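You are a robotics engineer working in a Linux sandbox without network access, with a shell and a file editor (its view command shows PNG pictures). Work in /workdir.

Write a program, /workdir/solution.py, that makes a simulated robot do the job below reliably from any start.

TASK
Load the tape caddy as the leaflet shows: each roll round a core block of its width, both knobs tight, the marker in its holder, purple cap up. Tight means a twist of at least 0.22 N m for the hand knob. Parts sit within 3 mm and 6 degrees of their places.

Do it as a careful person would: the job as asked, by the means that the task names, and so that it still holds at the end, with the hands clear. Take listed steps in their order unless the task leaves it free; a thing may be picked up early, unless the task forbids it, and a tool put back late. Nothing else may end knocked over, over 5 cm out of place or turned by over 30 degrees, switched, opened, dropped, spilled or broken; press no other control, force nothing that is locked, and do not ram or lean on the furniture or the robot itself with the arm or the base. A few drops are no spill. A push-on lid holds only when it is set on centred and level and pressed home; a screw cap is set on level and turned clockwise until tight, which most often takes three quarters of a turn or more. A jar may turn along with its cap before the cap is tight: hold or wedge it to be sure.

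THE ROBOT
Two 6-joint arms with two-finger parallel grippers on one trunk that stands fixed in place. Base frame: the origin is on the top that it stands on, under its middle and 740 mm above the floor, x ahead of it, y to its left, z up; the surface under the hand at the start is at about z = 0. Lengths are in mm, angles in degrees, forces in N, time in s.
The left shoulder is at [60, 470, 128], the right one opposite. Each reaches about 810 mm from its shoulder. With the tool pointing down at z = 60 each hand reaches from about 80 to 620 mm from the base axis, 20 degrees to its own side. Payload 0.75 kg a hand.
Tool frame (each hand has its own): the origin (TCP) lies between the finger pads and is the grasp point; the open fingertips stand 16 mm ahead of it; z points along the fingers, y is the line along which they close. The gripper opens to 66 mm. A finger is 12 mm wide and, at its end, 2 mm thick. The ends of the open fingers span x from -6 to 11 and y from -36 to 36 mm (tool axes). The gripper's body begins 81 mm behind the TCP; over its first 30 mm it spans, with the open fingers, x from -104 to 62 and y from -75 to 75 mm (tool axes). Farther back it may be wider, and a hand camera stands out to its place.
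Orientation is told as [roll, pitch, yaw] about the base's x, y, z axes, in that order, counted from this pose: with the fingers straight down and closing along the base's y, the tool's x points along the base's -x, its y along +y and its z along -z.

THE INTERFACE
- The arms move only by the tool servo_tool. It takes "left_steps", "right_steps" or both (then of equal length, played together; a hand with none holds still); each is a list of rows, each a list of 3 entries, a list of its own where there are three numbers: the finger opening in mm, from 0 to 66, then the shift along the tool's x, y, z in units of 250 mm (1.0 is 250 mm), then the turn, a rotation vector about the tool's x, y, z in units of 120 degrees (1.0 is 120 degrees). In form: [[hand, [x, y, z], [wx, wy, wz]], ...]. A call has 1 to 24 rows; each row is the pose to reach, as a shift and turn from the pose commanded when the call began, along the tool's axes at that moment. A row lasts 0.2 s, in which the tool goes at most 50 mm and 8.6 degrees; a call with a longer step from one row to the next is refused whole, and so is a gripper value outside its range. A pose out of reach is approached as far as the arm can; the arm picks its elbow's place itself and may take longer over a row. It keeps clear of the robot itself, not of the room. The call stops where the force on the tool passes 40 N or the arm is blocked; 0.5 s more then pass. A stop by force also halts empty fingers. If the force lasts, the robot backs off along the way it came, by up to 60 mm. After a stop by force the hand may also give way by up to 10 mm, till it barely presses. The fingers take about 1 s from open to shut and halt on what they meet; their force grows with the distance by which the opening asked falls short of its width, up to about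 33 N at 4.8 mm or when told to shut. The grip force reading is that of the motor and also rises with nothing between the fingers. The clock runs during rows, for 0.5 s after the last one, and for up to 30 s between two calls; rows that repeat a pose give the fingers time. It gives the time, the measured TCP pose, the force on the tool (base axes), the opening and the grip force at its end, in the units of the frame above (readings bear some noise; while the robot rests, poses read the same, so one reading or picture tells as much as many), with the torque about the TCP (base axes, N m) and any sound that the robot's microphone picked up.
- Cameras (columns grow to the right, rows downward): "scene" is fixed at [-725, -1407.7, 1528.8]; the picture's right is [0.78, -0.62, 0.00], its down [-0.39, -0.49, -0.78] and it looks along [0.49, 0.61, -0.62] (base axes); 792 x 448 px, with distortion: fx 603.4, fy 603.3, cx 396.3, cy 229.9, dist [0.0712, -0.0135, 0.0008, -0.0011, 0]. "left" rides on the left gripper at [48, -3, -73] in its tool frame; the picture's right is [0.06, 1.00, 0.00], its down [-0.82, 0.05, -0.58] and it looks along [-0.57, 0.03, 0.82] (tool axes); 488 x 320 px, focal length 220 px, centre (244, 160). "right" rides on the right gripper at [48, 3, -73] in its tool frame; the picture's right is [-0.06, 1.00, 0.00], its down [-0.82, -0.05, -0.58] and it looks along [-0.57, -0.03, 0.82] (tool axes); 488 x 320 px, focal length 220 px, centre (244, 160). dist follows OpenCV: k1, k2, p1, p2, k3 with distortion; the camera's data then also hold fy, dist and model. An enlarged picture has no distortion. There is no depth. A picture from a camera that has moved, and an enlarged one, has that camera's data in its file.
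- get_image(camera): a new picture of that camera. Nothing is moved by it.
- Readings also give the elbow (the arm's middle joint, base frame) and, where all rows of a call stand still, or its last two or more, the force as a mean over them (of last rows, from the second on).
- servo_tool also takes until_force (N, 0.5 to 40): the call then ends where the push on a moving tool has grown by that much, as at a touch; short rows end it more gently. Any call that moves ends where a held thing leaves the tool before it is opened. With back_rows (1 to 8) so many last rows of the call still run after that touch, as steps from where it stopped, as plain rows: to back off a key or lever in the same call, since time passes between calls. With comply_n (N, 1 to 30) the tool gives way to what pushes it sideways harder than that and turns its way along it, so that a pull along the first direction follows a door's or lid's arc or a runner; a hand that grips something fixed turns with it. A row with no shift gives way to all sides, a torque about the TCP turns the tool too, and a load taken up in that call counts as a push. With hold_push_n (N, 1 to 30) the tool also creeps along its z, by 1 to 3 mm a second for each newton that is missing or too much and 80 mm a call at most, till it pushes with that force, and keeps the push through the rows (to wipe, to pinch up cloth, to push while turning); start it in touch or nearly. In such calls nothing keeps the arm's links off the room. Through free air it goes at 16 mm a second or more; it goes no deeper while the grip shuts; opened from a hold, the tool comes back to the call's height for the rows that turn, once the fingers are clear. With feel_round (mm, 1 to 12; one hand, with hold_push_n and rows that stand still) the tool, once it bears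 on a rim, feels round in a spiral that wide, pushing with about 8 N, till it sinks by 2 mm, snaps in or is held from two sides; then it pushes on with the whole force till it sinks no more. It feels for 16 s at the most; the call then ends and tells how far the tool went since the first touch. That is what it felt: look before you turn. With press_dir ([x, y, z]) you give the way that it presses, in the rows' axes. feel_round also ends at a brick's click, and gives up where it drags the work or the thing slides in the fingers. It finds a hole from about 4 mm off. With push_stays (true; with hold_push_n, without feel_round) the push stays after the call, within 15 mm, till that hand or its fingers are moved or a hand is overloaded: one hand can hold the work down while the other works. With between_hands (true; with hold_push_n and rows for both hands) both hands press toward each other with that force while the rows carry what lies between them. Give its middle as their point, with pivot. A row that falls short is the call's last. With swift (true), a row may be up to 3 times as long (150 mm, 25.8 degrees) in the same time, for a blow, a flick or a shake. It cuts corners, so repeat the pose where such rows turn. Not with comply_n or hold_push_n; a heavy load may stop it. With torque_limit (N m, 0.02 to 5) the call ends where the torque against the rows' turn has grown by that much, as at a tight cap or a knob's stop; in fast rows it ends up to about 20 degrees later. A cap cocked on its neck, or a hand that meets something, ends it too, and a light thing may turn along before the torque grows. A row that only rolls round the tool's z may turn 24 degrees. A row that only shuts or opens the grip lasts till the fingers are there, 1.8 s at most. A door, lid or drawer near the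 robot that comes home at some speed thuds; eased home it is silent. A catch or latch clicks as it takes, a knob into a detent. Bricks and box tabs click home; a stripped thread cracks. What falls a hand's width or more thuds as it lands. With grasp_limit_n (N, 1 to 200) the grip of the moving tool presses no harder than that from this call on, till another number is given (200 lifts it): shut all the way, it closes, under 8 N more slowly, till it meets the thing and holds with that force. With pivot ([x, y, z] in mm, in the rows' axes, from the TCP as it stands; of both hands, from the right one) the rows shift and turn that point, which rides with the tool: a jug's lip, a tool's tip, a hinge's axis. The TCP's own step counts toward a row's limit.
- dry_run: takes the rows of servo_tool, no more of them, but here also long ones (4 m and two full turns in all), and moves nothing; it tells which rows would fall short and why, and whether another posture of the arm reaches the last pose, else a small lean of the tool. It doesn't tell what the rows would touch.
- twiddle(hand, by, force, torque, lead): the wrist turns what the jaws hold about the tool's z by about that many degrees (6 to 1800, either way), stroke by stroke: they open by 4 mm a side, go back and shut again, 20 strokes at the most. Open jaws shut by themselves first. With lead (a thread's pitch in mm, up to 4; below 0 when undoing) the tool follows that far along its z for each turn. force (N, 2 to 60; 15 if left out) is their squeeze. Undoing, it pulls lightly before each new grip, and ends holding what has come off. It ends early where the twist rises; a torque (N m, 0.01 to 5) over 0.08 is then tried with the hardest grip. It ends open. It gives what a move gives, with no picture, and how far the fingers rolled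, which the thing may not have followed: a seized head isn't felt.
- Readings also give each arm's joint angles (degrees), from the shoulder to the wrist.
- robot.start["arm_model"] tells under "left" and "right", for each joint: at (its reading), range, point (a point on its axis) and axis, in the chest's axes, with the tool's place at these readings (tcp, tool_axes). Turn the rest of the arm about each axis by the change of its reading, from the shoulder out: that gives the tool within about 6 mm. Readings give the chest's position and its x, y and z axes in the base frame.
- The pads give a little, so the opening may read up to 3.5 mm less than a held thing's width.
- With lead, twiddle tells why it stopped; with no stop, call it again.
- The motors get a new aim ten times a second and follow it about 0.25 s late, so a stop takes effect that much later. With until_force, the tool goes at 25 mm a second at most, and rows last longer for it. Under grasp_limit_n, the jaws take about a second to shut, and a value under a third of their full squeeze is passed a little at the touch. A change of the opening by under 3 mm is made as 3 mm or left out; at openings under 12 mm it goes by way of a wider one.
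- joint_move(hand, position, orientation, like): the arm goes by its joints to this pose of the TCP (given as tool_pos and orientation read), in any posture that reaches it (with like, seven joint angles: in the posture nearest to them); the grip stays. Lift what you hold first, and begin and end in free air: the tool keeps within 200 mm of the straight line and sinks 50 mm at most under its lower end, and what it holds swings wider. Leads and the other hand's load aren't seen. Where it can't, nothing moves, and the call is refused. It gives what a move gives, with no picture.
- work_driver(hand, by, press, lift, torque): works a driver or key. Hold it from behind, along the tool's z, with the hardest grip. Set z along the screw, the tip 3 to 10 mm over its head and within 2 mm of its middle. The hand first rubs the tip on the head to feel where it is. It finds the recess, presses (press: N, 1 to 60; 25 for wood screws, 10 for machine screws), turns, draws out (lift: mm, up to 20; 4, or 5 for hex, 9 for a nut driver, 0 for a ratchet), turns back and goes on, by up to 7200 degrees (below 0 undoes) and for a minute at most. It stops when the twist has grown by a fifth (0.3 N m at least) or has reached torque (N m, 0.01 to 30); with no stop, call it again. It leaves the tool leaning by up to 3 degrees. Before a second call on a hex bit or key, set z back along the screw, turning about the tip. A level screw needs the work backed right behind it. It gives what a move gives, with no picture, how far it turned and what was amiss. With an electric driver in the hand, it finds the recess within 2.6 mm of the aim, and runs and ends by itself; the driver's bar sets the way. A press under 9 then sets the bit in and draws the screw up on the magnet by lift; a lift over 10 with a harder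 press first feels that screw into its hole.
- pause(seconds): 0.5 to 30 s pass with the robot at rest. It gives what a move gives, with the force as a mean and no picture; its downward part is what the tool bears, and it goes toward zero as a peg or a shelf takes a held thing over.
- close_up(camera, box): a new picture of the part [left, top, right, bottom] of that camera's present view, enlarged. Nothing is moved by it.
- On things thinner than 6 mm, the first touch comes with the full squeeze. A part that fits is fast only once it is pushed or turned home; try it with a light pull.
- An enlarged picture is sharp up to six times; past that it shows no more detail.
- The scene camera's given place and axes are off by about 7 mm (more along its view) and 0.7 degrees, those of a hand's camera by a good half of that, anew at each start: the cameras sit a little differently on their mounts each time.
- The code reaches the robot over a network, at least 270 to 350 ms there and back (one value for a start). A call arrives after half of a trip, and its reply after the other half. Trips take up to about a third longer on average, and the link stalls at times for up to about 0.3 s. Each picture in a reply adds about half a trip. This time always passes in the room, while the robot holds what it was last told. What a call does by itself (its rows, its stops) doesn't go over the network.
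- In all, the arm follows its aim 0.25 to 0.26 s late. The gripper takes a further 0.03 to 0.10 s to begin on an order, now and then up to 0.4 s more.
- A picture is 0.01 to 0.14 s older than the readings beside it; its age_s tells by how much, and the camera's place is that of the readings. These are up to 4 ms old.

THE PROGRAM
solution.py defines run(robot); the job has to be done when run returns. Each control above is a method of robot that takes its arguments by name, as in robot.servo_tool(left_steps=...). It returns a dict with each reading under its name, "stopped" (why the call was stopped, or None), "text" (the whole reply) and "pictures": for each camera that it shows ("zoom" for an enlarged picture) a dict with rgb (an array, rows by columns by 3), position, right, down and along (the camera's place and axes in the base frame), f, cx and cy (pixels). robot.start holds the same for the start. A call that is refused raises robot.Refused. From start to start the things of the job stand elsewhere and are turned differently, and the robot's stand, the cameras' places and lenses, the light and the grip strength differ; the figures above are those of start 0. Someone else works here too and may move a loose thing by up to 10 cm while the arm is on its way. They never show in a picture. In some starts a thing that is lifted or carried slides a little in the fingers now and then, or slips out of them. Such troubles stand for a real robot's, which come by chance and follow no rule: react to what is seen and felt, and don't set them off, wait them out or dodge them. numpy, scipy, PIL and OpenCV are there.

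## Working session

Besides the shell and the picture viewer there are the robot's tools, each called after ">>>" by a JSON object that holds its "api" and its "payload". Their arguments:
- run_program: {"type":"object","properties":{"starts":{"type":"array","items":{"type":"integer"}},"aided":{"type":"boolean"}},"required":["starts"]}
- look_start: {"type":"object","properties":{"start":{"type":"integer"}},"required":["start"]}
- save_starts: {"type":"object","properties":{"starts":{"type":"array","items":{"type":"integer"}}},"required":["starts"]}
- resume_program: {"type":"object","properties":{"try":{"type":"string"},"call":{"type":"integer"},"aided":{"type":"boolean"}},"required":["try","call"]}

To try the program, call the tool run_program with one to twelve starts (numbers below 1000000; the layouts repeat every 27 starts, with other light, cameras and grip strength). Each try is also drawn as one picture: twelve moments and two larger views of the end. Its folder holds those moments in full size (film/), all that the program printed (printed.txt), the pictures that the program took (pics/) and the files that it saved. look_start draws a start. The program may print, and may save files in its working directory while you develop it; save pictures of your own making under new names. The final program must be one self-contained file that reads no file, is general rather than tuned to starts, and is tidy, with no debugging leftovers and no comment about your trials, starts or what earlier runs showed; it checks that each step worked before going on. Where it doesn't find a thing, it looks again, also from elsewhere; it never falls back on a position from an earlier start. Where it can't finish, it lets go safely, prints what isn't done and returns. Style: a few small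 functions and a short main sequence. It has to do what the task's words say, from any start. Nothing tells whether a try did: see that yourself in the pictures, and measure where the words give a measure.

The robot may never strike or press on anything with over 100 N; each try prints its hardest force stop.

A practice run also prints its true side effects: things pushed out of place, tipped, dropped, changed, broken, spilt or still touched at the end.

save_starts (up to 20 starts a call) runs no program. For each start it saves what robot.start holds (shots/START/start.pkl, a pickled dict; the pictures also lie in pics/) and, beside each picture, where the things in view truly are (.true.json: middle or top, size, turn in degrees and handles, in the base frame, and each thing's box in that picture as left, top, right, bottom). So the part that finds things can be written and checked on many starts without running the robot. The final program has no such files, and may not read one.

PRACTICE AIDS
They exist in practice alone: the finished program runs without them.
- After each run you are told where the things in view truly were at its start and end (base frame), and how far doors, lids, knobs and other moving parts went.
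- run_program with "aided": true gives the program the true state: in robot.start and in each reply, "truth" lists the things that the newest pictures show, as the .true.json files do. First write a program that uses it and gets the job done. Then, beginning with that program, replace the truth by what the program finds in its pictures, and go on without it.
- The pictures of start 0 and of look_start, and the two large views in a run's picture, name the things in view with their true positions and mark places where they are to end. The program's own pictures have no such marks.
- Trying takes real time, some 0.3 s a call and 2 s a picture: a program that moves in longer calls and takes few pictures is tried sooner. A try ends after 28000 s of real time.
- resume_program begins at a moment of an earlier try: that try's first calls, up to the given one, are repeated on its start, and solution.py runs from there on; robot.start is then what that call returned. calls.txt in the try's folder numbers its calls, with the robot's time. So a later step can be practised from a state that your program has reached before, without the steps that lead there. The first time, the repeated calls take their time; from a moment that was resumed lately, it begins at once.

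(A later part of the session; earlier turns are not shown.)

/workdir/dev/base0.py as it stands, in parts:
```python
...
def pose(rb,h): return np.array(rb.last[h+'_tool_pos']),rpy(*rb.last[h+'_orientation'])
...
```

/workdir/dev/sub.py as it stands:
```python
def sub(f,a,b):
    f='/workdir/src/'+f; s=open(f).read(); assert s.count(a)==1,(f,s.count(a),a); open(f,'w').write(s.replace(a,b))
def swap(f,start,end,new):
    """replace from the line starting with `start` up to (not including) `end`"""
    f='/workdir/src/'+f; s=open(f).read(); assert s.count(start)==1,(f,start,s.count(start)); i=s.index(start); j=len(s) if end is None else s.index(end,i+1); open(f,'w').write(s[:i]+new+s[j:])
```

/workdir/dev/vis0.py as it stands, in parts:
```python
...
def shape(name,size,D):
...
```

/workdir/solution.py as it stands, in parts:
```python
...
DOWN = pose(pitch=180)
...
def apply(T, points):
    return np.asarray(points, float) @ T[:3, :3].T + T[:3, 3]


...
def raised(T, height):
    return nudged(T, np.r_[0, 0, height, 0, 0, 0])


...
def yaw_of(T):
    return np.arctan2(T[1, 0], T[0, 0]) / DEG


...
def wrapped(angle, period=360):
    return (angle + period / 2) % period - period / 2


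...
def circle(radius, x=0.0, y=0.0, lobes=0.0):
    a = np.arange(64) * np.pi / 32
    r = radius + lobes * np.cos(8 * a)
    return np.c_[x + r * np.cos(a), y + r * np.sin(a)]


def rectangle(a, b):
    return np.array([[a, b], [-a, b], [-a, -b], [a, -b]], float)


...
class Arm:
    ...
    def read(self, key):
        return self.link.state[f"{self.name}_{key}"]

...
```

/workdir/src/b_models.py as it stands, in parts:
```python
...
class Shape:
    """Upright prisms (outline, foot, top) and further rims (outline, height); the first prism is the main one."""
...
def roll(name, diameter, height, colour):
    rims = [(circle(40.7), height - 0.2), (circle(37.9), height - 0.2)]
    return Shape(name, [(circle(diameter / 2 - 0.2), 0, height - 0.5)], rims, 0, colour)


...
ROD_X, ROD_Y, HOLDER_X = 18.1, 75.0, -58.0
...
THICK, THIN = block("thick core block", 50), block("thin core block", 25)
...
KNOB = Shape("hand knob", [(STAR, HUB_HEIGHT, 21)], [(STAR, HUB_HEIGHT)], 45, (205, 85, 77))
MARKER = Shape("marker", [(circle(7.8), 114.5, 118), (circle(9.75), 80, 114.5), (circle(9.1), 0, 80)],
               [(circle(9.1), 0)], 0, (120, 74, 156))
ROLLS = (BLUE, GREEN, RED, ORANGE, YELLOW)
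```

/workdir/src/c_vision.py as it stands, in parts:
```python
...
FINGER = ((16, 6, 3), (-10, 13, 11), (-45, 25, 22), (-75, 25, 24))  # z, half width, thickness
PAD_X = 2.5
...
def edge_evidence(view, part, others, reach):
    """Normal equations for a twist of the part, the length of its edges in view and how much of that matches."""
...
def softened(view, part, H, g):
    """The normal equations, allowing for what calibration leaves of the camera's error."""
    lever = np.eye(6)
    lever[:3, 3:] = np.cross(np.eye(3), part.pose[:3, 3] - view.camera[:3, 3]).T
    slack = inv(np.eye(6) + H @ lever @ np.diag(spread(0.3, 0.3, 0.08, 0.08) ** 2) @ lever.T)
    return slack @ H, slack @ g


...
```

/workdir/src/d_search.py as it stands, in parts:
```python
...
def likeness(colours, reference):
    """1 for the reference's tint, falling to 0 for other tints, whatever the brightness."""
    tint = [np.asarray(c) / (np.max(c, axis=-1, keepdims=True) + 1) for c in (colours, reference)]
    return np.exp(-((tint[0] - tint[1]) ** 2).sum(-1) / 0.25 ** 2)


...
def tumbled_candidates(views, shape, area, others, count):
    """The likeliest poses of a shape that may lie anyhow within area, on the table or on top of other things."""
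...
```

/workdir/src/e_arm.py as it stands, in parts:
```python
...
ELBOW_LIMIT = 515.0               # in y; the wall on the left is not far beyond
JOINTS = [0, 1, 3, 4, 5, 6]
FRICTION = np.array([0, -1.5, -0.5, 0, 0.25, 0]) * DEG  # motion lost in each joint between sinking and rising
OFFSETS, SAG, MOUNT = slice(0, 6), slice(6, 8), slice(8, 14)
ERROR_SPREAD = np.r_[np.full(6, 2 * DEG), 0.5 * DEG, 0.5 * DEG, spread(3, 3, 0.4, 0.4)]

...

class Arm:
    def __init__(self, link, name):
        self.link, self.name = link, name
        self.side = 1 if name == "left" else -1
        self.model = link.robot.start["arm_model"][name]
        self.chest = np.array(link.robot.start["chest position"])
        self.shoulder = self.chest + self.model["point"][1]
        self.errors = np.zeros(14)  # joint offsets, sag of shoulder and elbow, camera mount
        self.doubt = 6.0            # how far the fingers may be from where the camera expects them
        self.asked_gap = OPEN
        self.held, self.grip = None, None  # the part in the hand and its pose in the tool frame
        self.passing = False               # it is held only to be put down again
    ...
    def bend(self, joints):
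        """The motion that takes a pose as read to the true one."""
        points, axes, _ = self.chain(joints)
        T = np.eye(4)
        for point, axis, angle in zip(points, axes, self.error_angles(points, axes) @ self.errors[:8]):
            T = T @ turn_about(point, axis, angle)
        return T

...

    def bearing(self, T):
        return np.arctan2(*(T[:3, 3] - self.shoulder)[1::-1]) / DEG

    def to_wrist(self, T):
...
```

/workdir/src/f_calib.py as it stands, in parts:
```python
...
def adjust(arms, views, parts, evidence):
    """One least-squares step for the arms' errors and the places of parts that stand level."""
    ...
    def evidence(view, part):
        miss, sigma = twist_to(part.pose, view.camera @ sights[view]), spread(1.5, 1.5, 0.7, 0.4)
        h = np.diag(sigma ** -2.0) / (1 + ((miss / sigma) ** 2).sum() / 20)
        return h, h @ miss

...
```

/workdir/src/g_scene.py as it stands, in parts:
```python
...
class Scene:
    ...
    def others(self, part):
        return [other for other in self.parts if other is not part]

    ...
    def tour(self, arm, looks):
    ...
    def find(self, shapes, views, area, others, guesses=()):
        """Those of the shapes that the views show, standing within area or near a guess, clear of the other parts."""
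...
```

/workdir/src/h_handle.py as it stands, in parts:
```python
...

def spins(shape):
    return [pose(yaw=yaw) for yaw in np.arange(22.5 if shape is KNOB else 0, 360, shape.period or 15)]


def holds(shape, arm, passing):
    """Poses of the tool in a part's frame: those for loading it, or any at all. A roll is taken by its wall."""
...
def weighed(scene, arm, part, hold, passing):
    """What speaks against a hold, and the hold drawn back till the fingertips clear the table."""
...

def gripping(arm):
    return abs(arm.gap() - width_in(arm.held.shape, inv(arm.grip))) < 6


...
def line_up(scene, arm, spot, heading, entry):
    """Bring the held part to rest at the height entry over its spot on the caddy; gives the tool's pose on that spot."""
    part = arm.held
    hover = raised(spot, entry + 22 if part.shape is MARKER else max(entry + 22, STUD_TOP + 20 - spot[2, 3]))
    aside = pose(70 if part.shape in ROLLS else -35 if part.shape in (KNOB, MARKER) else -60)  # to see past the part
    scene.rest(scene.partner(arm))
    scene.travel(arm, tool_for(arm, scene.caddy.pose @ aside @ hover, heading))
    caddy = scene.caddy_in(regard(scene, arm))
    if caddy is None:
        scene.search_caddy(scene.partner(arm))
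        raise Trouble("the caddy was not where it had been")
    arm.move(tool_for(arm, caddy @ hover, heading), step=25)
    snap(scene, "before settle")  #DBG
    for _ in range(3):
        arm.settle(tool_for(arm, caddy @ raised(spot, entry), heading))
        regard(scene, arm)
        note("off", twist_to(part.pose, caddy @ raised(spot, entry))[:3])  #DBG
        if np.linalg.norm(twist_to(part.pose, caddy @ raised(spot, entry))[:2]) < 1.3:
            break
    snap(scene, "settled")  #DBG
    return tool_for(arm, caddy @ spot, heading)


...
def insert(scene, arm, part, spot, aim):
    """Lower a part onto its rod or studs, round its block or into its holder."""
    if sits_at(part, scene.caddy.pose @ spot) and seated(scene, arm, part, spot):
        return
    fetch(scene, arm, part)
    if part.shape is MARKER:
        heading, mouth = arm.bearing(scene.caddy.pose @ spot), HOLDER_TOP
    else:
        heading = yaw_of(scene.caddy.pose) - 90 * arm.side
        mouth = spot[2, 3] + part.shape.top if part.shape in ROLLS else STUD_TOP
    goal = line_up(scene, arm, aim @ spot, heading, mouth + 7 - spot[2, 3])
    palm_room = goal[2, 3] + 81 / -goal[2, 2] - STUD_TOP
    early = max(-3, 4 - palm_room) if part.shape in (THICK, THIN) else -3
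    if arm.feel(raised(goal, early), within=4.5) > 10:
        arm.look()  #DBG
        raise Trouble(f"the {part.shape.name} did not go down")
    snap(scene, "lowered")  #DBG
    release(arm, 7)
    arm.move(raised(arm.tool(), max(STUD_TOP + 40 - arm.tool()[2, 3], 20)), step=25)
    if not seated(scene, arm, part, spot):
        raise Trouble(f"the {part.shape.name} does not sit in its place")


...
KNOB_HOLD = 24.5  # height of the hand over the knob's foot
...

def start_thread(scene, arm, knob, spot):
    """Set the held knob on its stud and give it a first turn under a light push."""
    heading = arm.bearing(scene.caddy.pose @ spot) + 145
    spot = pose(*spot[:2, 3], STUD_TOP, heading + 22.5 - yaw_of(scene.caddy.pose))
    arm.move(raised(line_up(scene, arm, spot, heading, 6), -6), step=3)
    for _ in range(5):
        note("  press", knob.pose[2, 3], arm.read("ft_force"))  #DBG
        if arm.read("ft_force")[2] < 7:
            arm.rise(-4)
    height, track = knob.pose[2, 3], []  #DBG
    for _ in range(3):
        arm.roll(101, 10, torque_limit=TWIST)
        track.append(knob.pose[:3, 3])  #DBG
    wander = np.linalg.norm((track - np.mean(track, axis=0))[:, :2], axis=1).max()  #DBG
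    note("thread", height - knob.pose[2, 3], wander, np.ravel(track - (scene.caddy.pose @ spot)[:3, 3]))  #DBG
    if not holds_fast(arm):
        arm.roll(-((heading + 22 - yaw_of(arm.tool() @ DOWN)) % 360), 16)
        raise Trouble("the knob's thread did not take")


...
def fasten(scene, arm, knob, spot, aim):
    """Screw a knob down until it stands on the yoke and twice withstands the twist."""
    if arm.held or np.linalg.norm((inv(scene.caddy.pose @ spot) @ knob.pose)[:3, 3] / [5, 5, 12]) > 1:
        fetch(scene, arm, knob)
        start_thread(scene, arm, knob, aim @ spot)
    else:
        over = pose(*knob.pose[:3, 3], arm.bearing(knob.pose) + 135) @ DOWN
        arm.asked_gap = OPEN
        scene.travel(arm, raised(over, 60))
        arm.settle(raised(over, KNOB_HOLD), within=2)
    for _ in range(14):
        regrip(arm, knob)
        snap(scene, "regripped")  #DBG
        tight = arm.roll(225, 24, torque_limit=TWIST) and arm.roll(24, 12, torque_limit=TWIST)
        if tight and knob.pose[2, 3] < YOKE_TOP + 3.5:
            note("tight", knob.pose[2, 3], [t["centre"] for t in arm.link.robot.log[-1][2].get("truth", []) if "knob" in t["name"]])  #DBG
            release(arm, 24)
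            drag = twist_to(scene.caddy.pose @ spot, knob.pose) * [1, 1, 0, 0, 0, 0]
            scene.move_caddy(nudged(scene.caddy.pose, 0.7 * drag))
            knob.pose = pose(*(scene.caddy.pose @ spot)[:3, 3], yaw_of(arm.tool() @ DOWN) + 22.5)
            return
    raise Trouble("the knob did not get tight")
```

```bash
cd /workdir && cat src/f_calib.py src/g_scene.py; cat dev/build.py; cat dev/sub.py; cat dev/d50.py; cat dev/sumr.sh; ls runs | tail -8
```

```text
# ---------------------------------------------------------------- calibration

CADDY_AREA = (270, 510, -120, 120)


def camera_rates(view, origin):
    """The camera's twist about origin for a change in each of its arm's errors."""
    points, axes, _ = view.arm.chain(view.joints)
    joints = np.vstack([np.cross(axes, origin - points).T, axes.T]) @ view.arm.error_angles(points, axes)
    tool = view.tool[:3, :3]
    mount = np.block([[tool, np.cross(tool.T, origin - view.camera[:3, 3]).T], [np.zeros((3, 3)), tool]])
    return np.hstack([joints, mount])


def adjust(arms, views, parts, evidence):
    """One least-squares step for the arms' errors and the places of parts that stand level."""
    first = {arm: 14 * k for k, arm in enumerate(arms)}
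    first.update({part: 14 * len(arms) + 3 * k for k, part in enumerate(parts)})
    stiffness = np.r_[np.tile(ERROR_SPREAD, len(arms)), np.tile([100, 100, 0.2], len(parts))] ** -2.0
    H = np.diag(stiffness)
    g = -stiffness * np.concatenate([arm.errors for arm in arms] + [np.zeros(3 * len(parts))])
    level = np.eye(6)[:, [0, 1, 5]]
    for view in views:
        for part in parts:
            h, pull = evidence(view, part)
            rates = np.hstack([-camera_rates(view, part.pose[:3, 3]), level])
            at = np.r_[first[view.arm] + np.arange(14), first[part] + np.arange(3)]
            H[np.ix_(at, at)] += rates.T @ h @ rates
            g[at] += rates.T @ pull
    step = np.linalg.solve(H, g)
    for arm in arms:
        arm.errors = arm.errors + step[first[arm]:][:14]
    for part in parts:
        part.pose = nudged(part.pose, level @ step[first[part]:][:3])
    for view in views:
        view.update()


def refine(arms, views, parts, reaches):
    """Adjust the arms' errors and the parts' places to the edges in all views."""
    for reach in reaches:
        adjust(arms, views, parts, lambda view, part: softened(view, part, *edge_evidence(view, part, parts, reach)[:2]))


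def caddy_as_seen(view):
    """The caddy's pose in the camera's frame, from this picture alone, or None."""
    tries = [Part(CADDY, T) for T in candidates([view], CADDY, CADDY_AREA, lambda grid: 0, 4)]
    matches = [fit(part, [view], [], spread(30, 20, 5, 8), (25, 18, 12, 8, 5, 3, 2, 1.5, 1)) for part in tries]
    return inv(view.camera) @ tries[np.argmax(matches)].pose if max(matches) > 0.7 else None


def calibrate(arms, views):
    """Find the caddy and the arms' errors together; None if too few views show it."""
    sights = {view: T for view in views if (T := caddy_as_seen(view)) is not None}
    if min(sum(view.arm is arm for view in sights) for arm in arms) < 3:
        return None
    seen = [view.camera @ T for view, T in sights.items()]
    caddy = Part(CADDY, pose(*np.median([T[:2, 3] for T in seen], axis=0), 0, np.median([yaw_of(T) for T in seen])))

    def evidence(view, part):
        miss, sigma = twist_to(part.pose, view.camera @ sights[view]), spread(1.5, 1.5, 0.7, 0.4)
        h = np.diag(sigma ** -2.0) / (1 + ((miss / sigma) ** 2).sum() / 20)
        return h, h @ miss

    for _ in range(8):
        adjust(arms, list(sights), [caddy], evidence)
    for view in views:
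        view.update()
    refine(arms, views, [caddy], (6, 4, 2.5, 1.5, 1, 1))
    for arm in arms:
        arm.doubt = 2.0
    return caddy


# ---------------------------------------------------------------- the scene

# Poses to look from: x, distance to the arm's own side, z, yaw toward the middle, pitch.
CADDY_LOOKS = np.array([(250, 90, 250, 0, 0), (330, 150, 240, 70, 0), (390, 100, 210, 90, 0), (390, 70, 200, 125, 0),
                        (380, 160, 220, 90, -20), (350, 50, 200, 45, 0), (270, 10, 190, -10, 0), (240, 40, 210, 20, 15)])
TABLE_LOOKS = np.array([(200, 130, 250, -10, 0), (215, 275, 260, 0, 12), (320, 290, 280, 0, 0), (430, 330, 230, 0, 0),
                        (340, 310, 260, -85, 0), (310, 400, 260, 100, 0), (330, 300, 260, 165, 0)])
ELSEWHERE = (15, 10, 12, 20, 0)
REST = (280, 350, 260, 45, 0)
TABLE = (60, 620, -580, 580)
LOOSE = [THICK] * 3 + [THIN] * 2 + list(ROLLS) + [YOKE, KNOB, KNOB, MARKER]
HAND = (((-15, -75, -111), (15, 75, -74)), ((25, -22, -111), (62, 22, -62)),
        ((-104, -22, -135), (-60, 22, -95)), ((-35, -35, -230), (35, 35, -111)))
HAND_CORNERS = np.array([corner for box in HAND for corner in product(*zip(*box))])


def posture(arm, x, y, z, yaw, pitch):
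    return pose(x, arm.side * y, z, -arm.side * yaw, pitch) @ DOWN


def hand_hulls(gap):
    boxes = [np.vstack([np.c_[-np.eye(3), low], np.c_[np.eye(3), np.negative(high)]]) for low, high in HAND]
    return finger_hulls(gap, 0) + boxes


def overlap(a, b):
    """Does the core of part b lie within part a?"""
    core, hull = apply(inv(a.pose) @ b.pose, face_points(b.shape) * [1, 1, 0.5]), a.shape.hulls[0]
    solid = np.linalg.norm(core[:, :2], axis=1) > 40 if a.shape in ROLLS else True
    return (solid & ((core @ hull[:, :3].T + hull[:, 3]).max(1) < -3)).any()


class Scene:
    """Both arms and all that they have seen."""

    def __init__(self, robot):
        link = Link(robot)
        self.arms = self.left, self.right = Arm(link, "left"), Arm(link, "right")
        self.caddy, self.parts, self.loaded = None, [], []

    def partner(self, arm):
        return self.left if arm is self.right else self.right

    def others(self, part):
        return [other for other in self.parts if other is not part]

    def level(self, points):
        """The height of what a part would stand on."""
        height = np.zeros(points.shape[:-1])
        for part in self.parts:
            if part.shape in (TRAY, CADDY):
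                over = (np.abs(apply(inv(part.pose), points)[..., :2]) < part.shape.outline[0]).all(-1)
                height[over] = TRAY_FLOOR if part.shape is TRAY else PLATE_TOP
        return height

    def lowest(self, points):
        """How far the lowest of the points is over the table, a tray's floor or the caddy's plate."""
        return (points[:, 2] - self.level(points)).min()

    def clearance(self, arm, tools, gap, ignored=None):
        """The least distance of the hand, and of what it holds, from everything else at these poses."""
        cloud = np.vstack([apply(part.pose, part.shape.cloud) for part in self.parts if part not in (arm.held, ignored)])
        bodies = [(np.eye(4), hull) for hull in hand_hulls(gap)]
        bodies += [(arm.grip, hull) for hull in arm.held.shape.hulls] if arm.held else []
        return min((apply(inv(tool @ frame), cloud) @ hull[:, :3].T + hull[:, 3]).max(1).min()
                   for tool in tools for frame, hull in bodies)

    def travel(self, arm, goal):
        """Rise as far as needed, cross over and come down to goal."""
        start = arm.tool()
        for height in np.arange(min(start[2, 3], goal[2, 3], 320), 330, 8):
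            ends = [raised(T, max(0, height - T[2, 3])) for T in (start, goal)]
            if not self.parts or self.clearance(arm, ends[:1] + arm.path(*ends, 20), arm.asked_gap) > 18:
                break
        for waypoint in (*ends, goal):
            if np.linalg.norm(twist_to(arm.tool(), waypoint) / spread(12, 10, 3, 3)) > 1:
                arm.move(waypoint)

    def rest(self, arm):
        """Take the arm back to its own side."""
        if arm.side * arm.tool()[1, 3] < REST[1] - 80:
            self.travel(arm, posture(arm, *REST))

    def tour(self, arm, looks):
        self.rest(self.partner(arm))
        arm.asked_gap = OPEN
        self.travel(arm, posture(arm, *looks[0]))
        views = [arm.look()]
        for look in looks[1:]:
            arm.move(posture(arm, *look))
            views.append(arm.look())
        return views

    def look_again(self, looks):
        """New pictures by both arms, from other poses than at first."""
        return self.tour(self.right, looks + ELSEWHERE) + self.tour(self.left, looks + ELSEWHERE)

    def look_at(self, arm, T, turn):
        """A picture of the place T from above, with the hand turned by so much from the arm's bearing."""
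        self.rest(self.partner(arm))
        distance = np.linalg.norm(T[:2, 3] - arm.shoulder[:2])
        lean = np.interp(distance, (200, 340, 500, 640), (35, 0, 0, -30))  # neither folds nor stretches the arm
        self.travel(arm, pose(*T[:2, 3], 0, arm.bearing(T), lean) @ pose(yaw=turn) @ pose(-60, 0, 220) @ DOWN)
        return arm.look()

    def find(self, shapes, views, area, others, guesses=()):
        """Those of the shapes that the views show, standing within area or near a guess, clear of the other parts."""
        tries = [Part(shape, T) for shape in dict.fromkeys(shapes)
                 for T in [*guesses, *candidates(views, shape, area, self.level, shapes.count(shape) + 3)]]
        ratings = {part: rating(part, views, others, tilt_of(part.pose) > 0.5) for part in tries}
        found, solid = [], [other for other in others if other.shape not in (TRAY, CADDY)]
        for part in sorted(tries, key=ratings.get, reverse=True):
            wanted = sum(other.shape is part.shape for other in found) < shapes.count(part.shape)
            if wanted and ratings[part] > 0.45 and not any(overlap(part, b) or overlap(b, part) for b in solid + found):
                found.append(part)
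                note("found", part.shape.name, apply(part.pose, [0, 0, part.shape.top / 2]), tilt_of(part.pose), ratings[part])  #DBG
        return found

    def missing(self):
        shapes = [part.shape for part in self.parts]
        return [shape for shape in dict.fromkeys(LOOSE) for _ in range(LOOSE.count(shape) - shapes.count(shape))]

    def survey(self):
        """Calibrate on the caddy, then find the trays and every loose part."""
        tours = {arm: self.tour(arm, np.vstack([CADDY_LOOKS, TABLE_LOOKS])) for arm in (self.right, self.left)}
        near = [view for tour in tours.values() for view in tour[:len(CADDY_LOOKS)]]
        self.caddy = calibrate(self.arms, near) or calibrate(self.arms, near + self.look_again(CADDY_LOOKS))
        if not self.caddy:
            raise Trouble("the caddy was not found")
        self.parts, views = [self.caddy], tours[self.right] + tours[self.left]
        for view in views:
            view.update()
        for arm, tour in tours.items():
            area = (230, 530, 300 * arm.side - 120, 300 * arm.side + 120)
            self.parts.append(Part(TRAY, candidates(tour, TRAY, area, lambda grid: 0, 1)[0]))
            rating(self.parts[-1], tour, self.parts)
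        self.parts += self.find(LOOSE, views, TABLE, self.parts)
        refine(self.arms, views, [part for part in self.parts if part.shape not in (TRAY, MARKER)], (3, 2, 1.5, 1))
        for arm in self.arms: note(arm.name, arm.errors[:8] / DEG, arm.errors[8:11], arm.errors[11:] / DEG)  #DBG
        note("caddy", self.caddy.pose[:3, 3], yaw_of(self.caddy.pose))  #DBG
        if self.missing():
            self.parts += self.find(self.missing(), self.look_again(TABLE_LOOKS), TABLE, self.parts)
        if self.missing():
            raise Trouble("not found: " + ", ".join(shape.name for shape in self.missing()))

    def locate(self, part, views, area):
        """Put the part where the views show it within area, standing or not; False if they don't."""
        others = self.others(part)
        for view in views:
            view.overlook(others)
        guesses = [part.pose @ pose(yaw=yaw) for yaw in range(0, part.shape.period or 1, 15)]
        found = self.find([part.shape], views, area, others, guesses + tumbled_candidates(views, part.shape, area, others, 12))
        snap(self, f"locate {self.parts.index(part)} {len(views)}")  #DBG
        for view in views * len(found): show(view, found, f"locate{views.index(view)}")  #DBG
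        if found:
            part.pose = knob_pose(views, found[0].pose, others) if part.shape is KNOB else found[0].pose
        return bool(found)

    def search(self, arm, part):
        """Look for a part round its last place, then all over the table."""
        arm.asked_gap = OPEN
        views = [self.look_at(arm, part.pose, turn) for turn in (-120, -40, 40, 120)]
        if not (self.locate(part, views, np.repeat(part.pose[:2, 3], 2) + [-130, 130, -130, 130])
                or self.locate(part, self.look_again(np.vstack([CADDY_LOOKS[:3], TABLE_LOOKS])), TABLE)):
            raise Trouble(f"the {part.shape.name} was not found anywhere")

    def confirm(self, arm, part, needed):
        """Look at a standing part again and tell whether it is still there; if not, search for it."""
        probe, view = Part(part.shape, part.pose), arm.look()
        match = rating(probe, [view], self.others(part))
        show(view, [probe], "confirm")  #DBG
        note("confirm", part.shape.name, match, twist_to(part.pose, probe.pose) / spread(1, 1, 1, 1))  #DBG
        if match > needed:
            part.pose = probe.pose
        else:
            self.search(arm, part)
        return match > needed

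    def move_caddy(self, where):
        motion = pose(*where[:2, 3], 0, yaw_of(where)) @ inv(self.caddy.pose)
        for part in [self.caddy] + self.loaded:
            part.pose = motion @ part.pose

    def fit_caddy(self, views, prior, motions):
        """Fit the caddy together with its load; gives its pose as seen and how well that matches."""
        probe = Part(assembly(self.caddy, self.loaded), self.caddy.pose)
        others = [part for part in self.others(self.caddy) if part not in self.loaded]
        match = best_fit(probe, views, others, prior, motions)
        show(views[0], [probe] + others, "caddy", 1)  #DBG
        return probe.pose, match

    def caddy_in(self, view):
        """The caddy's pose as this view shows it, or None if it isn't there."""
        for radius, needed in ((5, 0.5), (2.5, 0.62)):
            shifts = [pose(*shift) for shift in circle(radius)[::8]]
            seen, match = self.fit_caddy([view], spread(2, 1, 0.3, 1), shifts)
            note("caddy_in", match, twist_to(self.caddy.pose, seen) / spread(1, 1, 1, 1))  #DBG
            if match < needed:
                return None
            self.move_caddy(seen)
        return seen

    def search_caddy(self, arm):
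        """Find the caddy anew with an empty hand."""
        views, fits = self.tour(arm, CADDY_LOOKS[[0, 1, 5, 6]] + ELSEWHERE), []
        for start in [self.caddy.pose, *candidates(views, CADDY, CADDY_AREA, lambda grid: 0, 3)]:
            self.move_caddy(start)
            fits.append(self.fit_caddy(views, spread(8, 0.1, 0.02, 5), [pose(*shift) for shift in circle(8)[::8]]))
        note("search_caddy", np.array([f[1] for f in fits]))  #DBG
        self.move_caddy(max(fits, key=lambda entry: entry[1])[0])
# build.py [final | experiment.py]
import sys,glob
src=''.join(open(f).read() for f in sorted(glob.glob('/workdir/src/*.py')))
if sys.argv[1:]==['final']:
    src=''.join(l for l in src.splitlines(True) if '#DBG' not in l)
else:
    src+=open('/workdir/dev/dbg.py').read()+''.join(open(f).read() for f in sys.argv[1:])+'\nrun=dev_wrap(run)\n'
compile(src,'solution.py','exec'); open('/workdir/solution.py','w').write(src.rstrip()+'\n')
def sub(f,a,b):
    f='/workdir/src/'+f; s=open(f).read(); assert s.count(a)==1,(f,s.count(a),a); open(f,'w').write(s.replace(a,b))
def swap(f,start,end,new):
    """replace from the line starting with `start` up to (not including) `end`"""
    f='/workdir/src/'+f; s=open(f).read(); assert s.count(start)==1,(f,start,s.count(start)); i=s.index(start); j=len(s) if end is None else s.index(end,i+1); open(f,'w').write(s[:i]+new+s[j:])
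import sys,re,glob
step=sys.argv[1]
for run in sys.argv[2:]:
    t=open(run+'/out.txt').read()
    if f'SNAP step {step}\n' not in t: continue
    L=t.split(f'SNAP step {step}\n')[1].split('SNAP step')[0].split('\n'); n=0
    for i,l in enumerate(L):
        c=lambda l:re.sub(' +',' ',l.split('] ',1)[1]).replace('[ ','[')
        if 'before settle' in l: n=0; cad=c(L[i-2]).split('[')[1]
        if '  settle' in l: n+=1; last=c(l)[8:]
        if 'SNAP settled' in l:
            f=[x for x in L[i+1:i+3] if ' feel' in x]
            print(run[-11:],n,last,c(L[i-1]),c(f[0]).split('] [')[0] if f else '')
#!/bin/bash
# sumr.sh run... : placements, troubles with context
for r in "$@"; do echo "=== $r"; f=/workdir/runs/$r/out.txt
grep -E "placed|thread|pull|tight|max elbow|TROUBLE|GAVE|Trace|locate|search_caddy|stopped.*(limit|left the|block)" $f | grep -v -E "placed (thi|yoke).* 0\.(8|9)" | sed -E 's/ +/ /g; s/\[ /[/g' | cut -c1-125; done
037_start63
038_start40
039_start56
039_start57
039_start59
039_start61
039_start62
039_start66
```

```bash
cd /workdir && python3 dev/d50.py 10 runs/029* runs/030* runs/039* | cut -c1-200; sed -n '/SNAP step 10/,/SNAP step 11/p' runs/039_start56/out.txt | sed -E 's/ +/ /g; s/\[ /[/g' | cut -c1-170
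```

```text
/029_start4 3 [0.55 -0.03 -0.09 -0.26 -0.17 0. ] off [0.34 -0.28 -0.25] feel [-0.64 -0.49 -4.45 -0.41 0.4 -0.42
/029_start6 2 [-0.07 0.34 -0.04 -0. 0.1 0.09] off [0.07 0.41 -0.18] feel [0.86 -0.8 -3.4 -0.4 0.38 -0.1 
/029_start7 2 [0.5 -0.13 -0.62 0.36 0.23 -0.13] off [0.51 -0.21 -0.07] feel [0.69 -0.08 -9.98 -0.72 0.47 0.03
/029_start9 4 [0.18 0.27 0.19 -0.07 -0.08 -0.05] off [0.37 -0.07 0.16] feel [0.22 -0.11 -3.52 -0.1 -0.11 -0.18
030_start10 1 [0.39 -0.51 -0.5 0.17 -0.22 -0.06] off [0.61 -0.11 -0.7 ] feel [-0.88 -0.51 -4.51 -0.23 0.42 -0.28
030_start11 1 [0.1 -0.16 -0.86 0. -0.24 -0.24] off [0.74 -0.24 -0.64] feel [0.23 -0.52 -2.23 -0.2 0.03 0.03
030_start12 2 [0.02 0.1 -0.41 -0.1 0.03 0.09] off [-0.22 0.09 -0.7 ] feel [0.74 -0.24 -3.34 -0.28 0.54 0.05
030_start27 3 [-0.58 -0.47 -0.14 -0.01 -0.06 0.07] off [-0.51 -0.35 -0.14] feel [0.4 -0.19 -2.8 -0.12 0.28 0.04
030_start28 5 [-0.67 0.23 0.46 0.02 0.09 -0.25] off [-1.08 0.26 0.45] feel [0.18 -0.29 -9.15 -0.4 0.58 0.19
030_start29 1 [-0.46 0.13 -1.14 -0.27 -0.15 0.07] off [-0.41 0.1 -1.79] feel [0.19 -0.11 -5.81 -0.35 0.44 -0.06
039_start56 3 [0.38 -0.45 -2.38 0.08 0.41 -0.01] off [-0.3 -0.18 -1.7 ] feel [3.04 -1.65 -25.57 -0.4 -0.04 -0.23
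039_start56 2 [0.31 0.6 1.72 0.14 -0.18 0.21] off [0.11 0.96 1.49] feel [-0.62 -0.7 -2.68 0.06 0. -0.17
039_start57 6 [0.68 0.49 -0.11 -0.19 0.15 0.05] off [0.7 0.58 -0.07] feel [0.21 -1.46 -19.58 -1.27 1.23 -0.03
039_start59 2 [-0.11 0.66 -0.22 -0.12 -0.12 0.42] off [-0.13 0.83 -0.44] feel [0.67 -0.7 -6.54 -0.3 0.29 -0.07
039_start61 3 [-0.47 -0.56 0.44 0.14 -0.18 0.3 ] off [-0.62 -0.79 0.4 ] feel [-0.32 -0.58 -8.53 -0.69 0.58 -0.24
039_start62 5 [0.39 -0.47 -0.03 -0.01 -0.1 -0.22] off [0.7 -0.38 0.3 ] feel [0.07 0.12 -10.8 -1.06 0.63 0.2 
039_start62 1 [0.01 -0.47 -0.54 -0.12 -0.01 -0.17] off [-0.01 -0.52 -0.25] feel [-0.14 0.17 -13.1 -0.93 0.78 0.05
039_start66 6 [1.25 -0.14 -0.08 0.04 -0.09 0.32] off [-0.18 -0.1 -1.06] feel [0.22 0.79 -27.21 0.28 -0.52 -0.12
039_start66 3 [0.47 0.04 1.26 -0.03 0.33 -0.32] off [0.76 0.33 1.22] feel [-0.35 -0.12 -15.68 -1.11 0.92 -0.1 
[422 736] SNAP step 10
[424 736] pick right yoke [262.84 -327.34 25.16] -3.34 15.03 0
[426 742] confirm yoke 0.92 [-0.39 0.66 0.11 -0. -0.01 0.17]
[428 744] confirm yoke 0.89 [-0.42 -0.08 0.12 -0. -0.01 -0. ]
[429 747] feel [0.35 -1.22 -0.72 -0.22 0.18 -0.14] [-0.3, 1.1, 3.1]
[430 748] feel [0.69 0.42 0.73 0.14 -0.32 0.19] [-0.3, 0.6, 3.0]
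[431 750] gap 31.20 33.20
[433 752] regard yoke 0.96 [-0.01 -0.93 -0.74 -0.32 -0.12 -0.3 ] 31.20
[436 759] regard yoke 0.94 [-0.37 0.12 1.46 0.14 2.16 0.19] 31.20
[436 759] caddy_in 0.89 [-0.11 -0.57 0.4 -0.23 -0.33 0.15]
[436 759] caddy_in 0.89 [-0.01 -0.1 0.39 -0.27 -0.32 -0.02]
[437 762] SNAP before settle
[439 767] settle [0.54 0.53 2.79 0.03 -0.55 0.18]
[440 769] settle [-1.6 -0.19 -2.26 -0.24 0.32 -0.04]
[441 772] settle [0.38 -0.45 -2.38 0.08 0.41 -0.01]
[442 772] regard yoke 0.92 [0.41 -0.55 0.54 0.47 -0.12 0.12] 31.20
[442 772] off [-0.3 -0.18 -1.7 ]
[442 772] SNAP settled
[443 775] stopped right stopped in row 7 (right hand): the force on the tool changed by as much as was asked; the commanded pose now l [398.48 -53.76 162.85] [-6.0, -5.6,
[443 775] feel [3.04 -1.65 -25.57 -0.4 -0.04 -0.23] [-6.0, -5.6, -2.6]
[444 777] stopped right stopped in row 6 (right hand): the force on the tool changed by as much as was asked; the commanded pose now l [399.38 -53.57 162.81] [-5.3, -5.0,
[444 777] feel [2.14 -1.84 -25.54 -0.4 0.24 -0.54] [-5.3, -5.0, -2.2]
[445 777] TROUBLE the yoke did not go down
[445 777] SNAP trouble
[447 779] regard yoke 0.95 [0.59 -0.2 0.14 -0.1 0.7 0.2 ] 31.20
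[449 781] regard yoke 0.95 [-0.21 0.2 0.23 0.05 0.09 0.01] 31.20
[449 781] caddy_in 0.89 [0.34 0.6 -0.15 -0.12 -0.17 -0.08]
[449 781] caddy_in 0.89 [0.05 0.05 -0.16 -0.11 -0.17 -0. ]
[450 784] SNAP before settle
[452 789] settle [-0.22 -1.4 0.18 -0.06 0.21 -0.07]
[453 792] settle [0.31 0.6 1.72 0.14 -0.18 0.21]
[454 792] regard yoke 0.92 [0.19 -0.11 -0.41 0.3 0.06 -0.07] 31.20
[454 792] off [0.11 0.96 1.49]
[454 792] SNAP settled
[455 795] feel [-0.62 -0.7 -2.68 0.06 0. -0.17] [-0.7, -2.2, 5.9]
[455 795] SNAP lowered
[459 800] caddy_in 0.86 [-0.71 -0.06 -0.28 -0.07 0.14 0.05]
[459 800] caddy_in 0.85 [0.09 -0.11 -0.32 -0.09 0.13 -0.02]
[459 800] placed yoke 0.92 [0.38 0.66 0.19 -0.12 0.01 0.06]
[459 800] SNAP step 11
```

```bash
cd /workdir/dev && python3 - <<'E'
from sub import *
sub('h_handle.py','aside = pose(70 if part.shape in ROLLS else -35 if part.shape in (KNOB, MARKER) else -60)','aside = pose(70 if part.shape in ROLLS else -60 if part.shape in (THICK, THIN) else -35)')
E
cd /workdir; cat dev/d43.py; python3 dev/d43.py runs/029* runs/030* runs/039* | cut -c1-200
```

```text
# last feel before release, by part; block yaws at the end
import sys,re,glob,pickle,numpy as np,collections
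acc=collections.defaultdict(list)
for run in sys.argv[1:]:
    L=open(f'{run}/out.txt').read().split('\n')
    for i,l in enumerate(L):
        if 'SNAP lowered' in l:
            f=re.findall(r'-?\d+\.\d*',L[i-1].split('feel')[1])
            p=next(x for x in L[i:] if ' placed ' in x); name=re.search(r'placed ([a-z ]+) ',p).group(1)
            z=float(re.findall(r'-?\d+\.\d*',p.split(name)[1])[3])
            acc[name].append(f"{-float(f[2]):.0f}"+('!' if z>7 else ''))
    log=pickle.load(open(f'{run}/log.pkl','rb')); last={}; cad=None
    for n,k,r in log:
        for t in r.get('truth') or []:
            if t['name']=='caddy base': cad=t
            if 'block' in t['name'] and cad and abs(t['centre'][0]-cad['centre'][0]-18)<25 and abs(abs(t['centre'][1]-cad['centre'][1])-75)<10 and t['centre'][2]<110:
                key=(int(np.sign(t['centre'][1]-cad['centre'][1])),round(t['centre'][2]))
                if key[1] in(43,93,31,30,68,106,105):
                    tk=[q for q in t if 'turn' in q or 'yaw' in q][0]
                    last.setdefault((key[0],key[1]//12),[]).append((t[tk]-cad[tk]+90)%180-90)
    print(run,*[f"{k}:{np.median(v[:3]):.0f}>{v[-1]:.0f}" for k,v in sorted(last.items())])
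for k,v in acc.items(): print(k,' '.join(v))
runs/029_start4 (-1, 2):1>2 (-1, 5):-1>0 (-1, 8):0>1 (1, 3):0>-1 (1, 7):0>1 (1, 8):0>0
runs/029_start6 (-1, 2):-3>1 (-1, 5):0>2 (-1, 8):0>-3 (1, 3):0>-1 (1, 7):0>1
runs/029_start7 (-1, 2):1>1 (-1, 5):0>-1 (-1, 8):1>1 (1, 3):0>0 (1, 7):0>-1 (1, 8):0>0
runs/029_start9 (-1, 2):0>0 (-1, 5):-1>-1 (-1, 8):0>1 (1, 3):1>0 (1, 7):0>-1
runs/030_start10 (-1, 2):-1>2 (-1, 5):0>0 (-1, 8):0>0 (1, 3):-1>-1 (1, 7):-2>-1
runs/030_start11 (-1, 2):0>1 (-1, 5):0>1 (-1, 8):0>2 (1, 3):0>0 (1, 7):0>0
runs/030_start12 (-1, 2):0>-1 (-1, 5):0>0 (-1, 8):0>0 (1, 3):-1>-1 (1, 7):0>0 (1, 8):0>0
runs/030_start27 (-1, 2):0>0 (-1, 5):0>1 (-1, 8):1>1 (1, 3):-1>0 (1, 7):0>1
runs/030_start28 (-1, 2):0>0 (-1, 5):1>0 (-1, 8):1>1 (1, 3):0>0 (1, 7):0>0 (1, 8):1>1
runs/030_start29 (-1, 2):0>0 (-1, 5):-1>1 (-1, 8):0>0 (1, 3):-1>-1 (1, 7):0>0
runs/039_start56 (-1, 2):1>1 (-1, 5):0>0 (-1, 8):0>0 (1, 3):0>0 (1, 7):0>-1
runs/039_start57 (-1, 2):0>0 (-1, 5):1>0 (-1, 8):0>0 (1, 3):0>1 (1, 7):0>0
runs/039_start59 (-1, 2):0>2 (-1, 5):-1>-1 (-1, 8):0>1 (1, 3):0>1 (1, 7):-1>0
runs/039_start61 (-1, 2):0>-1 (-1, 5):0>-1 (-1, 8):0>-1 (1, 3):0>-1 (1, 7):0>3 (1, 8):0>0
runs/039_start62 (-1, 2):0>0 (-1, 5):0>0 (-1, 8):0>1 (1, 3):0>0 (1, 7):-1>-1
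runs/039_start66 (-1, 2):-1>2 (-1, 5):-2>-2 (-1, 8):0>0 (1, 3):0>2 (1, 7):0>1
thick core block 1 2 2 -2 2 2 1 3 2 -0 2 2 1 1 2 1 1 3 0 2 2 1 2 2 1 2 2 0 1 2 2 2 2 1 2 2 0 2 2 -2 2 3 1 1 2 -2 2 3
thin core block 1 3 2 3 1 2 -0 2 2 2 1 3 0 2 0 2 1 2 2 2 -0 3 1 2 3 2 1 3 2 2 1 2
blue tape 4 4 3 3 3 3 4 4 3 7 3 4 4 4 3 4
green tape 3 3 3 3 4 2 3 3 4 3 3 3 3 3 3 5
red tape 3 4 3 4 3 4 3 3 3 3 3 4 3 1 4 3
orange tape 3 3 4 3 3 3 4 4 3 4 3 4 3 3 3 2
yellow tape 4 3 4 4 3 4 4 4 4 4 4 4 4 4 4 5
yoke 4 3 2 4 3 2 3 3 3 3 3 4 3 3 9! 3 3
marker 5 4 7 5 4 3 5 5 5 4 4 3 5 4 6 5
```

```bash
cd /workdir/dev && python3 - <<'E'
from sub import *
sub('h_handle.py','within=4.5) > 10:','within=4.5) > 8.5:')
E
cd /workdir; python3 dev/build.py final; wc solution.py; python3 -m pyflakes solution.py 2>&1 | head; awk 'length>120' solution.py | wc -l; awk '{print length}' solution.py | sort -n | tail -3; python3 - <<'E'
import ast,collections,re
s=open('/workdir/solution.py').read()
t=ast.parse(s)
names=collections.Counter(re.findall(r'[A-Za-z_]\w*',s))
defs=[n.name for n in ast.walk(t) if isinstance(n,(ast.FunctionDef,ast.ClassDef))]
print('unused defs',[d for d in defs if names[d]<2])
for n in t.body:
    if isinstance(n,ast.Assign):
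        for x in ast.walk(n):
            if isinstance(x,ast.Name) and isinstance(x.ctx,ast.Store) and names[x.id]<2: print('unused global',x.id)
for f in ast.walk(t):
    if isinstance(f,ast.FunctionDef):
        st={x.id for x in ast.walk(f) if isinstance(x,ast.Name) and isinstance(x.ctx,ast.Store)}|{a.arg for a in f.args.args}
        ld={x.id for x in ast.walk(f) if isinstance(x,ast.Name) and isinstance(x.ctx,ast.Load)}
        u=st-ld-{'_','self'}
        if u: print(f.name,u)
        L=f.end_lineno-f.lineno+1
        if L>22: print('long',f.name,L)
attrs_s={x.attr for x in ast.walk(t) if isinstance(x,ast.Attribute) and isinstance(x.ctx,ast.Store)}
attrs_l={x.attr for x in ast.walk(t) if isinstance(x,ast.Attribute) and isinstance(x.ctx,ast.Load)}
print(attrs_s-attrs_l)
E
grep -n "#" solution.py | grep -v -- "-----" | cut -c1-170
```

```text
 1375  8568 66270 solution.py
python3.13: No module named pyflakes
12
128
129
132
unused defs []
unused global OFFSETS
unused global SAG
long candidates 25
long tumbled_candidates 25
start_thread {'knob'}
set()
199:FINGER = ((16, 6, 3), (-10, 13, 11), (-45, 25, 22), (-75, 25, 24))  # z, half width, thickness
487:SPAN, HAND_LENGTH = 606.0, 200.0  # from the shoulder to the wrist at full stretch, and on to the TCP
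488:ELBOW_LIMIT = 515.0               # in y; the wall on the left is not far beyond
490:FRICTION = np.array([0, -1.5, -0.5, 0, 0.25, 0]) * DEG  # motion lost in each joint between sinking and rising
518:        self.errors = np.zeros(14)  # joint offsets, sag of shoulder and elbow, camera mount
519:        self.doubt = 6.0            # how far the fingers may be from where the camera expects them
521:        self.held, self.grip = None, None  # the part in the hand and its pose in the tool frame
522:        self.passing = False               # it is held only to be put down again
523:        self.tried = []                    # poses of the tool that are better not used again
770:# Poses to look from: x, distance to the arm's own side, z, yaw toward the middle, pitch.
869:        lean = np.interp(distance, (200, 340, 500, 640), (35, 0, 0, -30))  # neither folds nor stretches the arm
972:# How each kind of part is held: width between the fingers, depth of the fingertips, lean of the hand.
976:RESTS = (pose(), pose(pitch=90), pose(roll=90), pose(pitch=180))  # each is a quarter turn from the one before
977:PER_REST = 3000  # what each further quarter turn counts against a hold
1035:    margins = (8, 0) if passing else (8,)  # toward the shoulder, whose mount stands in the hand's way
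1084:            part.pose = part.pose @ pose(z=part.shape.top, roll=180)  # let its other face count as its top
1149:        leeway = min(short + 4, 32)  # as early a touch on the next spot means that the part hangs low
1170:    aside = pose(70 if part.shape in ROLLS else -60 if part.shape in (THICK, THIN) else -35)  # to see past the part
1233:TWIST = 0.3       # N m
1234:KNOB_HOLD = 24.5  # height of the hand over the knob's foot
1310:# The leaflet's steps: the part, its place on the caddy and its height over the plate.
1315:# Where the aim is put at each attempt, from the measured place.
```

```bash
cd /workdir; awk 'length>120 {print FILENAME": "$0}' src/*.py | grep -v DBG; grep -n "OFFSETS\|SAG\b" dev/*.py | head -5; grep -n "start_thread" dev/*.py | head -3
```

```text
src/b_models.py: YOKE = Shape("yoke", [(rectangle(96.8, 15.9), 0, 13.6)], [(circle(4.6, x), 14) for x in (-ROD_Y, ROD_Y)], 180, (75, 75, 75))
src/c_vision.py:         corners = [(PAD_X + x, side * (gap / 2 + y), z) for z, half, thick in FINGER for x in (-half, half) for y in (0, thick)]
src/d_search.py:         maps[:, box[0], box[1]][:, seen] += np.vstack([slopes - np.roll(slopes, 4, axis=0), likeness(plan[seen], colour)])
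src/d_search.py:             for k in range(count // 2 + 5 if shape.either_way_up else count) for spin in np.arange(0, shape.period or 1, step)]
src/f_calib.py:         adjust(arms, views, parts, lambda view, part: softened(view, part, *edge_evidence(view, part, parts, reach)[:2]))
src/g_scene.py:                         (380, 160, 220, 90, -20), (350, 50, 200, 45, 0), (270, 10, 190, -10, 0), (240, 40, 210, 20, 15)])
src/g_scene.py:         cloud = np.vstack([apply(part.pose, part.shape.cloud) for part in self.parts if part not in (arm.held, ignored)])
src/g_scene.py:         found = self.find([part.shape], views, area, others, guesses + tumbled_candidates(views, part.shape, area, others, 12))
src/h_handle.py:     return [spin @ pad @ pose(pitch=-lean) @ DOWN @ pose(z=bite / 2 - 16) for spin, pad, lean in product(spins(shape), pads, leans)]
src/h_handle.py:     options = [(*weighed(scene, arm, part, hold, passing), arm) for arm in arms for hold in holds(part.shape, arm, passing)]
src/h_handle.py:     """Bring the held part to rest at the height entry over its spot on the caddy; gives the tool's pose on that spot."""
src/h_handle.py:     hold = pose(*knob.pose[:2, 3], knob.pose[2, 3] + KNOB_HOLD, heading + wrapped(yaw_of(knob.pose) + 22.5 - heading, 45)) @ DOWN
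```

```bash
cd /workdir/dev && python3 - <<'E'
from sub import *
sub('b_models.py','YOKE = Shape("yoke", [(rectangle(96.8, 15.9), 0, 13.6)], [(circle(4.6, x), 14) for x in (-ROD_Y, ROD_Y)], 180, (75, 75, 75))',
 'YOKE = Shape("yoke", [(rectangle(96.8, 15.9), 0, 13.6)],\n             [(circle(4.6, x), 14) for x in (-ROD_Y, ROD_Y)], 180, (75, 75, 75))')
sub('c_vision.py','        corners = [(PAD_X + x, side * (gap / 2 + y), z) for z, half, thick in FINGER for x in (-half, half) for y in (0, thick)]',
 '        corners = [(PAD_X + x, side * (gap / 2 + y), z)\n                   for z, half, thick in FINGER for x in (-half, half) for y in (0, thick)]')
sub('d_search.py','        maps[:, box[0], box[1]][:, seen] += np.vstack([slopes - np.roll(slopes, 4, axis=0), likeness(plan[seen], colour)])',
 '        strengths = slopes - np.roll(slopes, 4, axis=0)\n        maps[:, box[0], box[1]][:, seen] += np.vstack([strengths, likeness(plan[seen], colour)])')
sub('d_search.py','            for k in range(count // 2 + 5 if shape.either_way_up else count) for spin in np.arange(0, shape.period or 1, step)]',
 '            for k in range(count // 2 + 5 if shape.either_way_up else count)\n            for spin in np.arange(0, shape.period or 1, step)]')
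sub('f_calib.py','''    for reach in reaches:
        adjust(arms, views, parts, lambda view, part: softened(view, part, *edge_evidence(view, part, parts, reach)[:2]))''',
'''    def evidence(view, part):
        return softened(view, part, *edge_evidence(view, part, parts, reach)[:2])

    for reach in reaches:
        adjust(arms, views, parts, evidence)''')
swap('g_scene.py','CADDY_LOOKS = ','ELSEWHERE = ','''CADDY_LOOKS = np.array([(250, 90, 250, 0, 0), (330, 150, 240, 70, 0), (390, 100, 210, 90, 0),
                        (390, 70, 200, 125, 0), (380, 160, 220, 90, -20), (350, 50, 200, 45, 0),
                        (270, 10, 190, -10, 0), (240, 40, 210, 20, 15)])
TABLE_LOOKS = np.array([(200, 130, 250, -10, 0), (215, 275, 260, 0, 12), (320, 290, 280, 0, 0),
                        (430, 330, 230, 0, 0), (340, 310, 260, -85, 0), (310, 400, 260, 100, 0),
                        (330, 300, 260, 165, 0)])
''')
sub('g_scene.py','        cloud = np.vstack([apply(part.pose, part.shape.cloud) for part in self.parts if part not in (arm.held, ignored)])',
 '        cloud = np.vstack([apply(part.pose, part.shape.cloud) for part in self.others(ignored) if part is not arm.held])')
sub('g_scene.py','        found = self.find([part.shape], views, area, others, guesses + tumbled_candidates(views, part.shape, area, others, 12))',
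 '        guesses += tumbled_candidates(views, part.shape, area, others, 12)\n        found = self.find([part.shape], views, area, others, guesses)')
sub('h_handle.py','    return [spin @ pad @ pose(pitch=-lean) @ DOWN @ pose(z=bite / 2 - 16) for spin, pad, lean in product(spins(shape), pads, leans)]',
 '    return [spin @ pad @ pose(pitch=-lean) @ DOWN @ pose(z=bite / 2 - 16)\n            for spin, pad, lean in product(spins(shape), pads, leans)]')
sub('h_handle.py','    options = [(*weighed(scene, arm, part, hold, passing), arm) for arm in arms for hold in holds(part.shape, arm, passing)]',
 '    options = [(*weighed(scene, arm, part, hold, passing), arm)\n               for arm in arms for hold in holds(part.shape, arm, passing)]')
sub('h_handle.py','"""Bring the held part to rest at the height entry over its spot on the caddy; gives the tool\'s pose on that spot."""',
 '"""Bring the held part to rest at the height entry over its spot; gives the tool\'s pose with the part on it."""')
sub('h_handle.py','    hold = pose(*knob.pose[:2, 3], knob.pose[2, 3] + KNOB_HOLD, heading + wrapped(yaw_of(knob.pose) + 22.5 - heading, 45)) @ DOWN',
 '    heading += wrapped(yaw_of(knob.pose) + 22.5 - heading, 45)\n    hold = raised(pose(*knob.pose[:3, 3], heading), KNOB_HOLD) @ DOWN')
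sub('e_arm.py','OFFSETS, SAG, MOUNT = slice(0, 6), slice(6, 8), slice(8, 14)\n','BEND, MOUNT = slice(0, 8), slice(8, 14)  # the errors of the joints, and those of the camera\'s mount\n')
sub('e_arm.py','@ self.errors[:8]','@ self.errors[BEND]')
sub('h_handle.py','def start_thread(scene, arm, knob, spot):\n    """Set the held knob on its stud and give it a first turn under a light push."""\n','def start_thread(scene, arm, spot):\n    """Set the held knob on its stud and give it a first turn under a light push."""\n    knob = arm.held  #DBG\n')
sub('h_handle.py','        start_thread(scene, arm, knob, aim @ spot)','        start_thread(scene, arm, aim @ spot)')
E
cd /workdir;  python3 dev/build.py final; awk 'length>120' solution.py; python3 - <<'E'
import ast
t=ast.parse(open('/workdir/solution.py').read())
print([f.name for f in ast.walk(t) if isinstance(f,(ast.FunctionDef,ast.ClassDef)) and not ast.get_docstring(f)])
E
grep -n -B2 -- "# -----" solution.py | grep -v "^--" | awk -F'[-:]' '{print}' | cut -c1-90 | head -50
```

```text
['pose', 'apply', 'twist_to', 'raised', 'turn_about', 'yaw_of', 'tilt_of', 'wrapped', 'circle', 'rectangle', 'flatted_disc', 'at_height', 'Part', 'block', 'roll', 'tray', 'Arm', 'posture', 'hand_hulls', 'spins', 'width_in', 'gripping', 'release', 'sits_at', 'run', '__init__', 'planes', '__init__', '__init__', 'update', 'project', 'sample', 'redness', '__init__', 'call', '__init__', 'read', 'joints', 'gap', 'read_tool', 'tool', 'bearing', 'to_wrist', 'look', 'command', 'jaws', 'glide', 'move', 'rise', 'tries_near', 'reaches', 'evidence', 'evidence', '__init__', 'partner', 'others', 'tour', 'missing', 'move_caddy']
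20-
21-
22:# ---------------------------------------------------------------- geometry
105-
106-
107:# ---------------------------------------------------------------- the parts
196-
197-
198:# ---------------------------------------------------------------- pictures
338-
339-
340:# ---------------------------------------------------------------- finding things
486-    return matches[best]
487-
488:# ---------------------------------------------------------------- the arms
696-        return "fall short" not in self.link.call("dry_run", **rows)["text"]
697-
698:# ---------------------------------------------------------------- calibration
773-
774-
775:# ---------------------------------------------------------------- the scene
978-
979-
980:# ---------------------------------------------------------------- handling
1241-
1242-
1243:# ---------------------------------------------------------------- the knobs
1318-
1319-
1320:# ---------------------------------------------------------------- the job
```

```bash
cd /workdir/dev && python3 - <<'E'
from sub import *
for f in ('e_arm.py','f_calib.py'):
    p='/workdir/src/'+f; s=open(p).read(); open(p,'w').write('\n'+s)
sub('e_arm.py','class Arm:\n','class Arm:\n    """One arm, moved and read in true poses: its calibrated errors are allowed for both ways."""\n\n')
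sub('e_arm.py','    def bearing(self, T):\n','    def bearing(self, T):\n        """The direction from the shoulder to T, as a yaw."""\n')
sub('h_handle.py','def gripping(arm):\n','def gripping(arm):\n    """Does the opening agree with the held part\'s width?"""\n')
sub('h_handle.py','def spins(shape):\n','def spins(shape):\n    """The turns about its axis that leave a shape as it is; those of a knob bring a notch to each finger."""\n')
sub('g_scene.py','    def tour(self, arm, looks):\n','    def tour(self, arm, looks):\n        """A picture from each of these poses."""\n')
sub('e_arm.py','JOINTS = [0, 1, 3, 4, 5, 6]\n','JOINTS = [0, 1, 3, 4, 5, 6]       # those of the seven readings that move\n')
E
cd /workdir; python3 dev/build.py final && awk 'length>120' solution.py; python3 dev/build.py; cp -r src bak/src_v10
```

```text
(no output)
```

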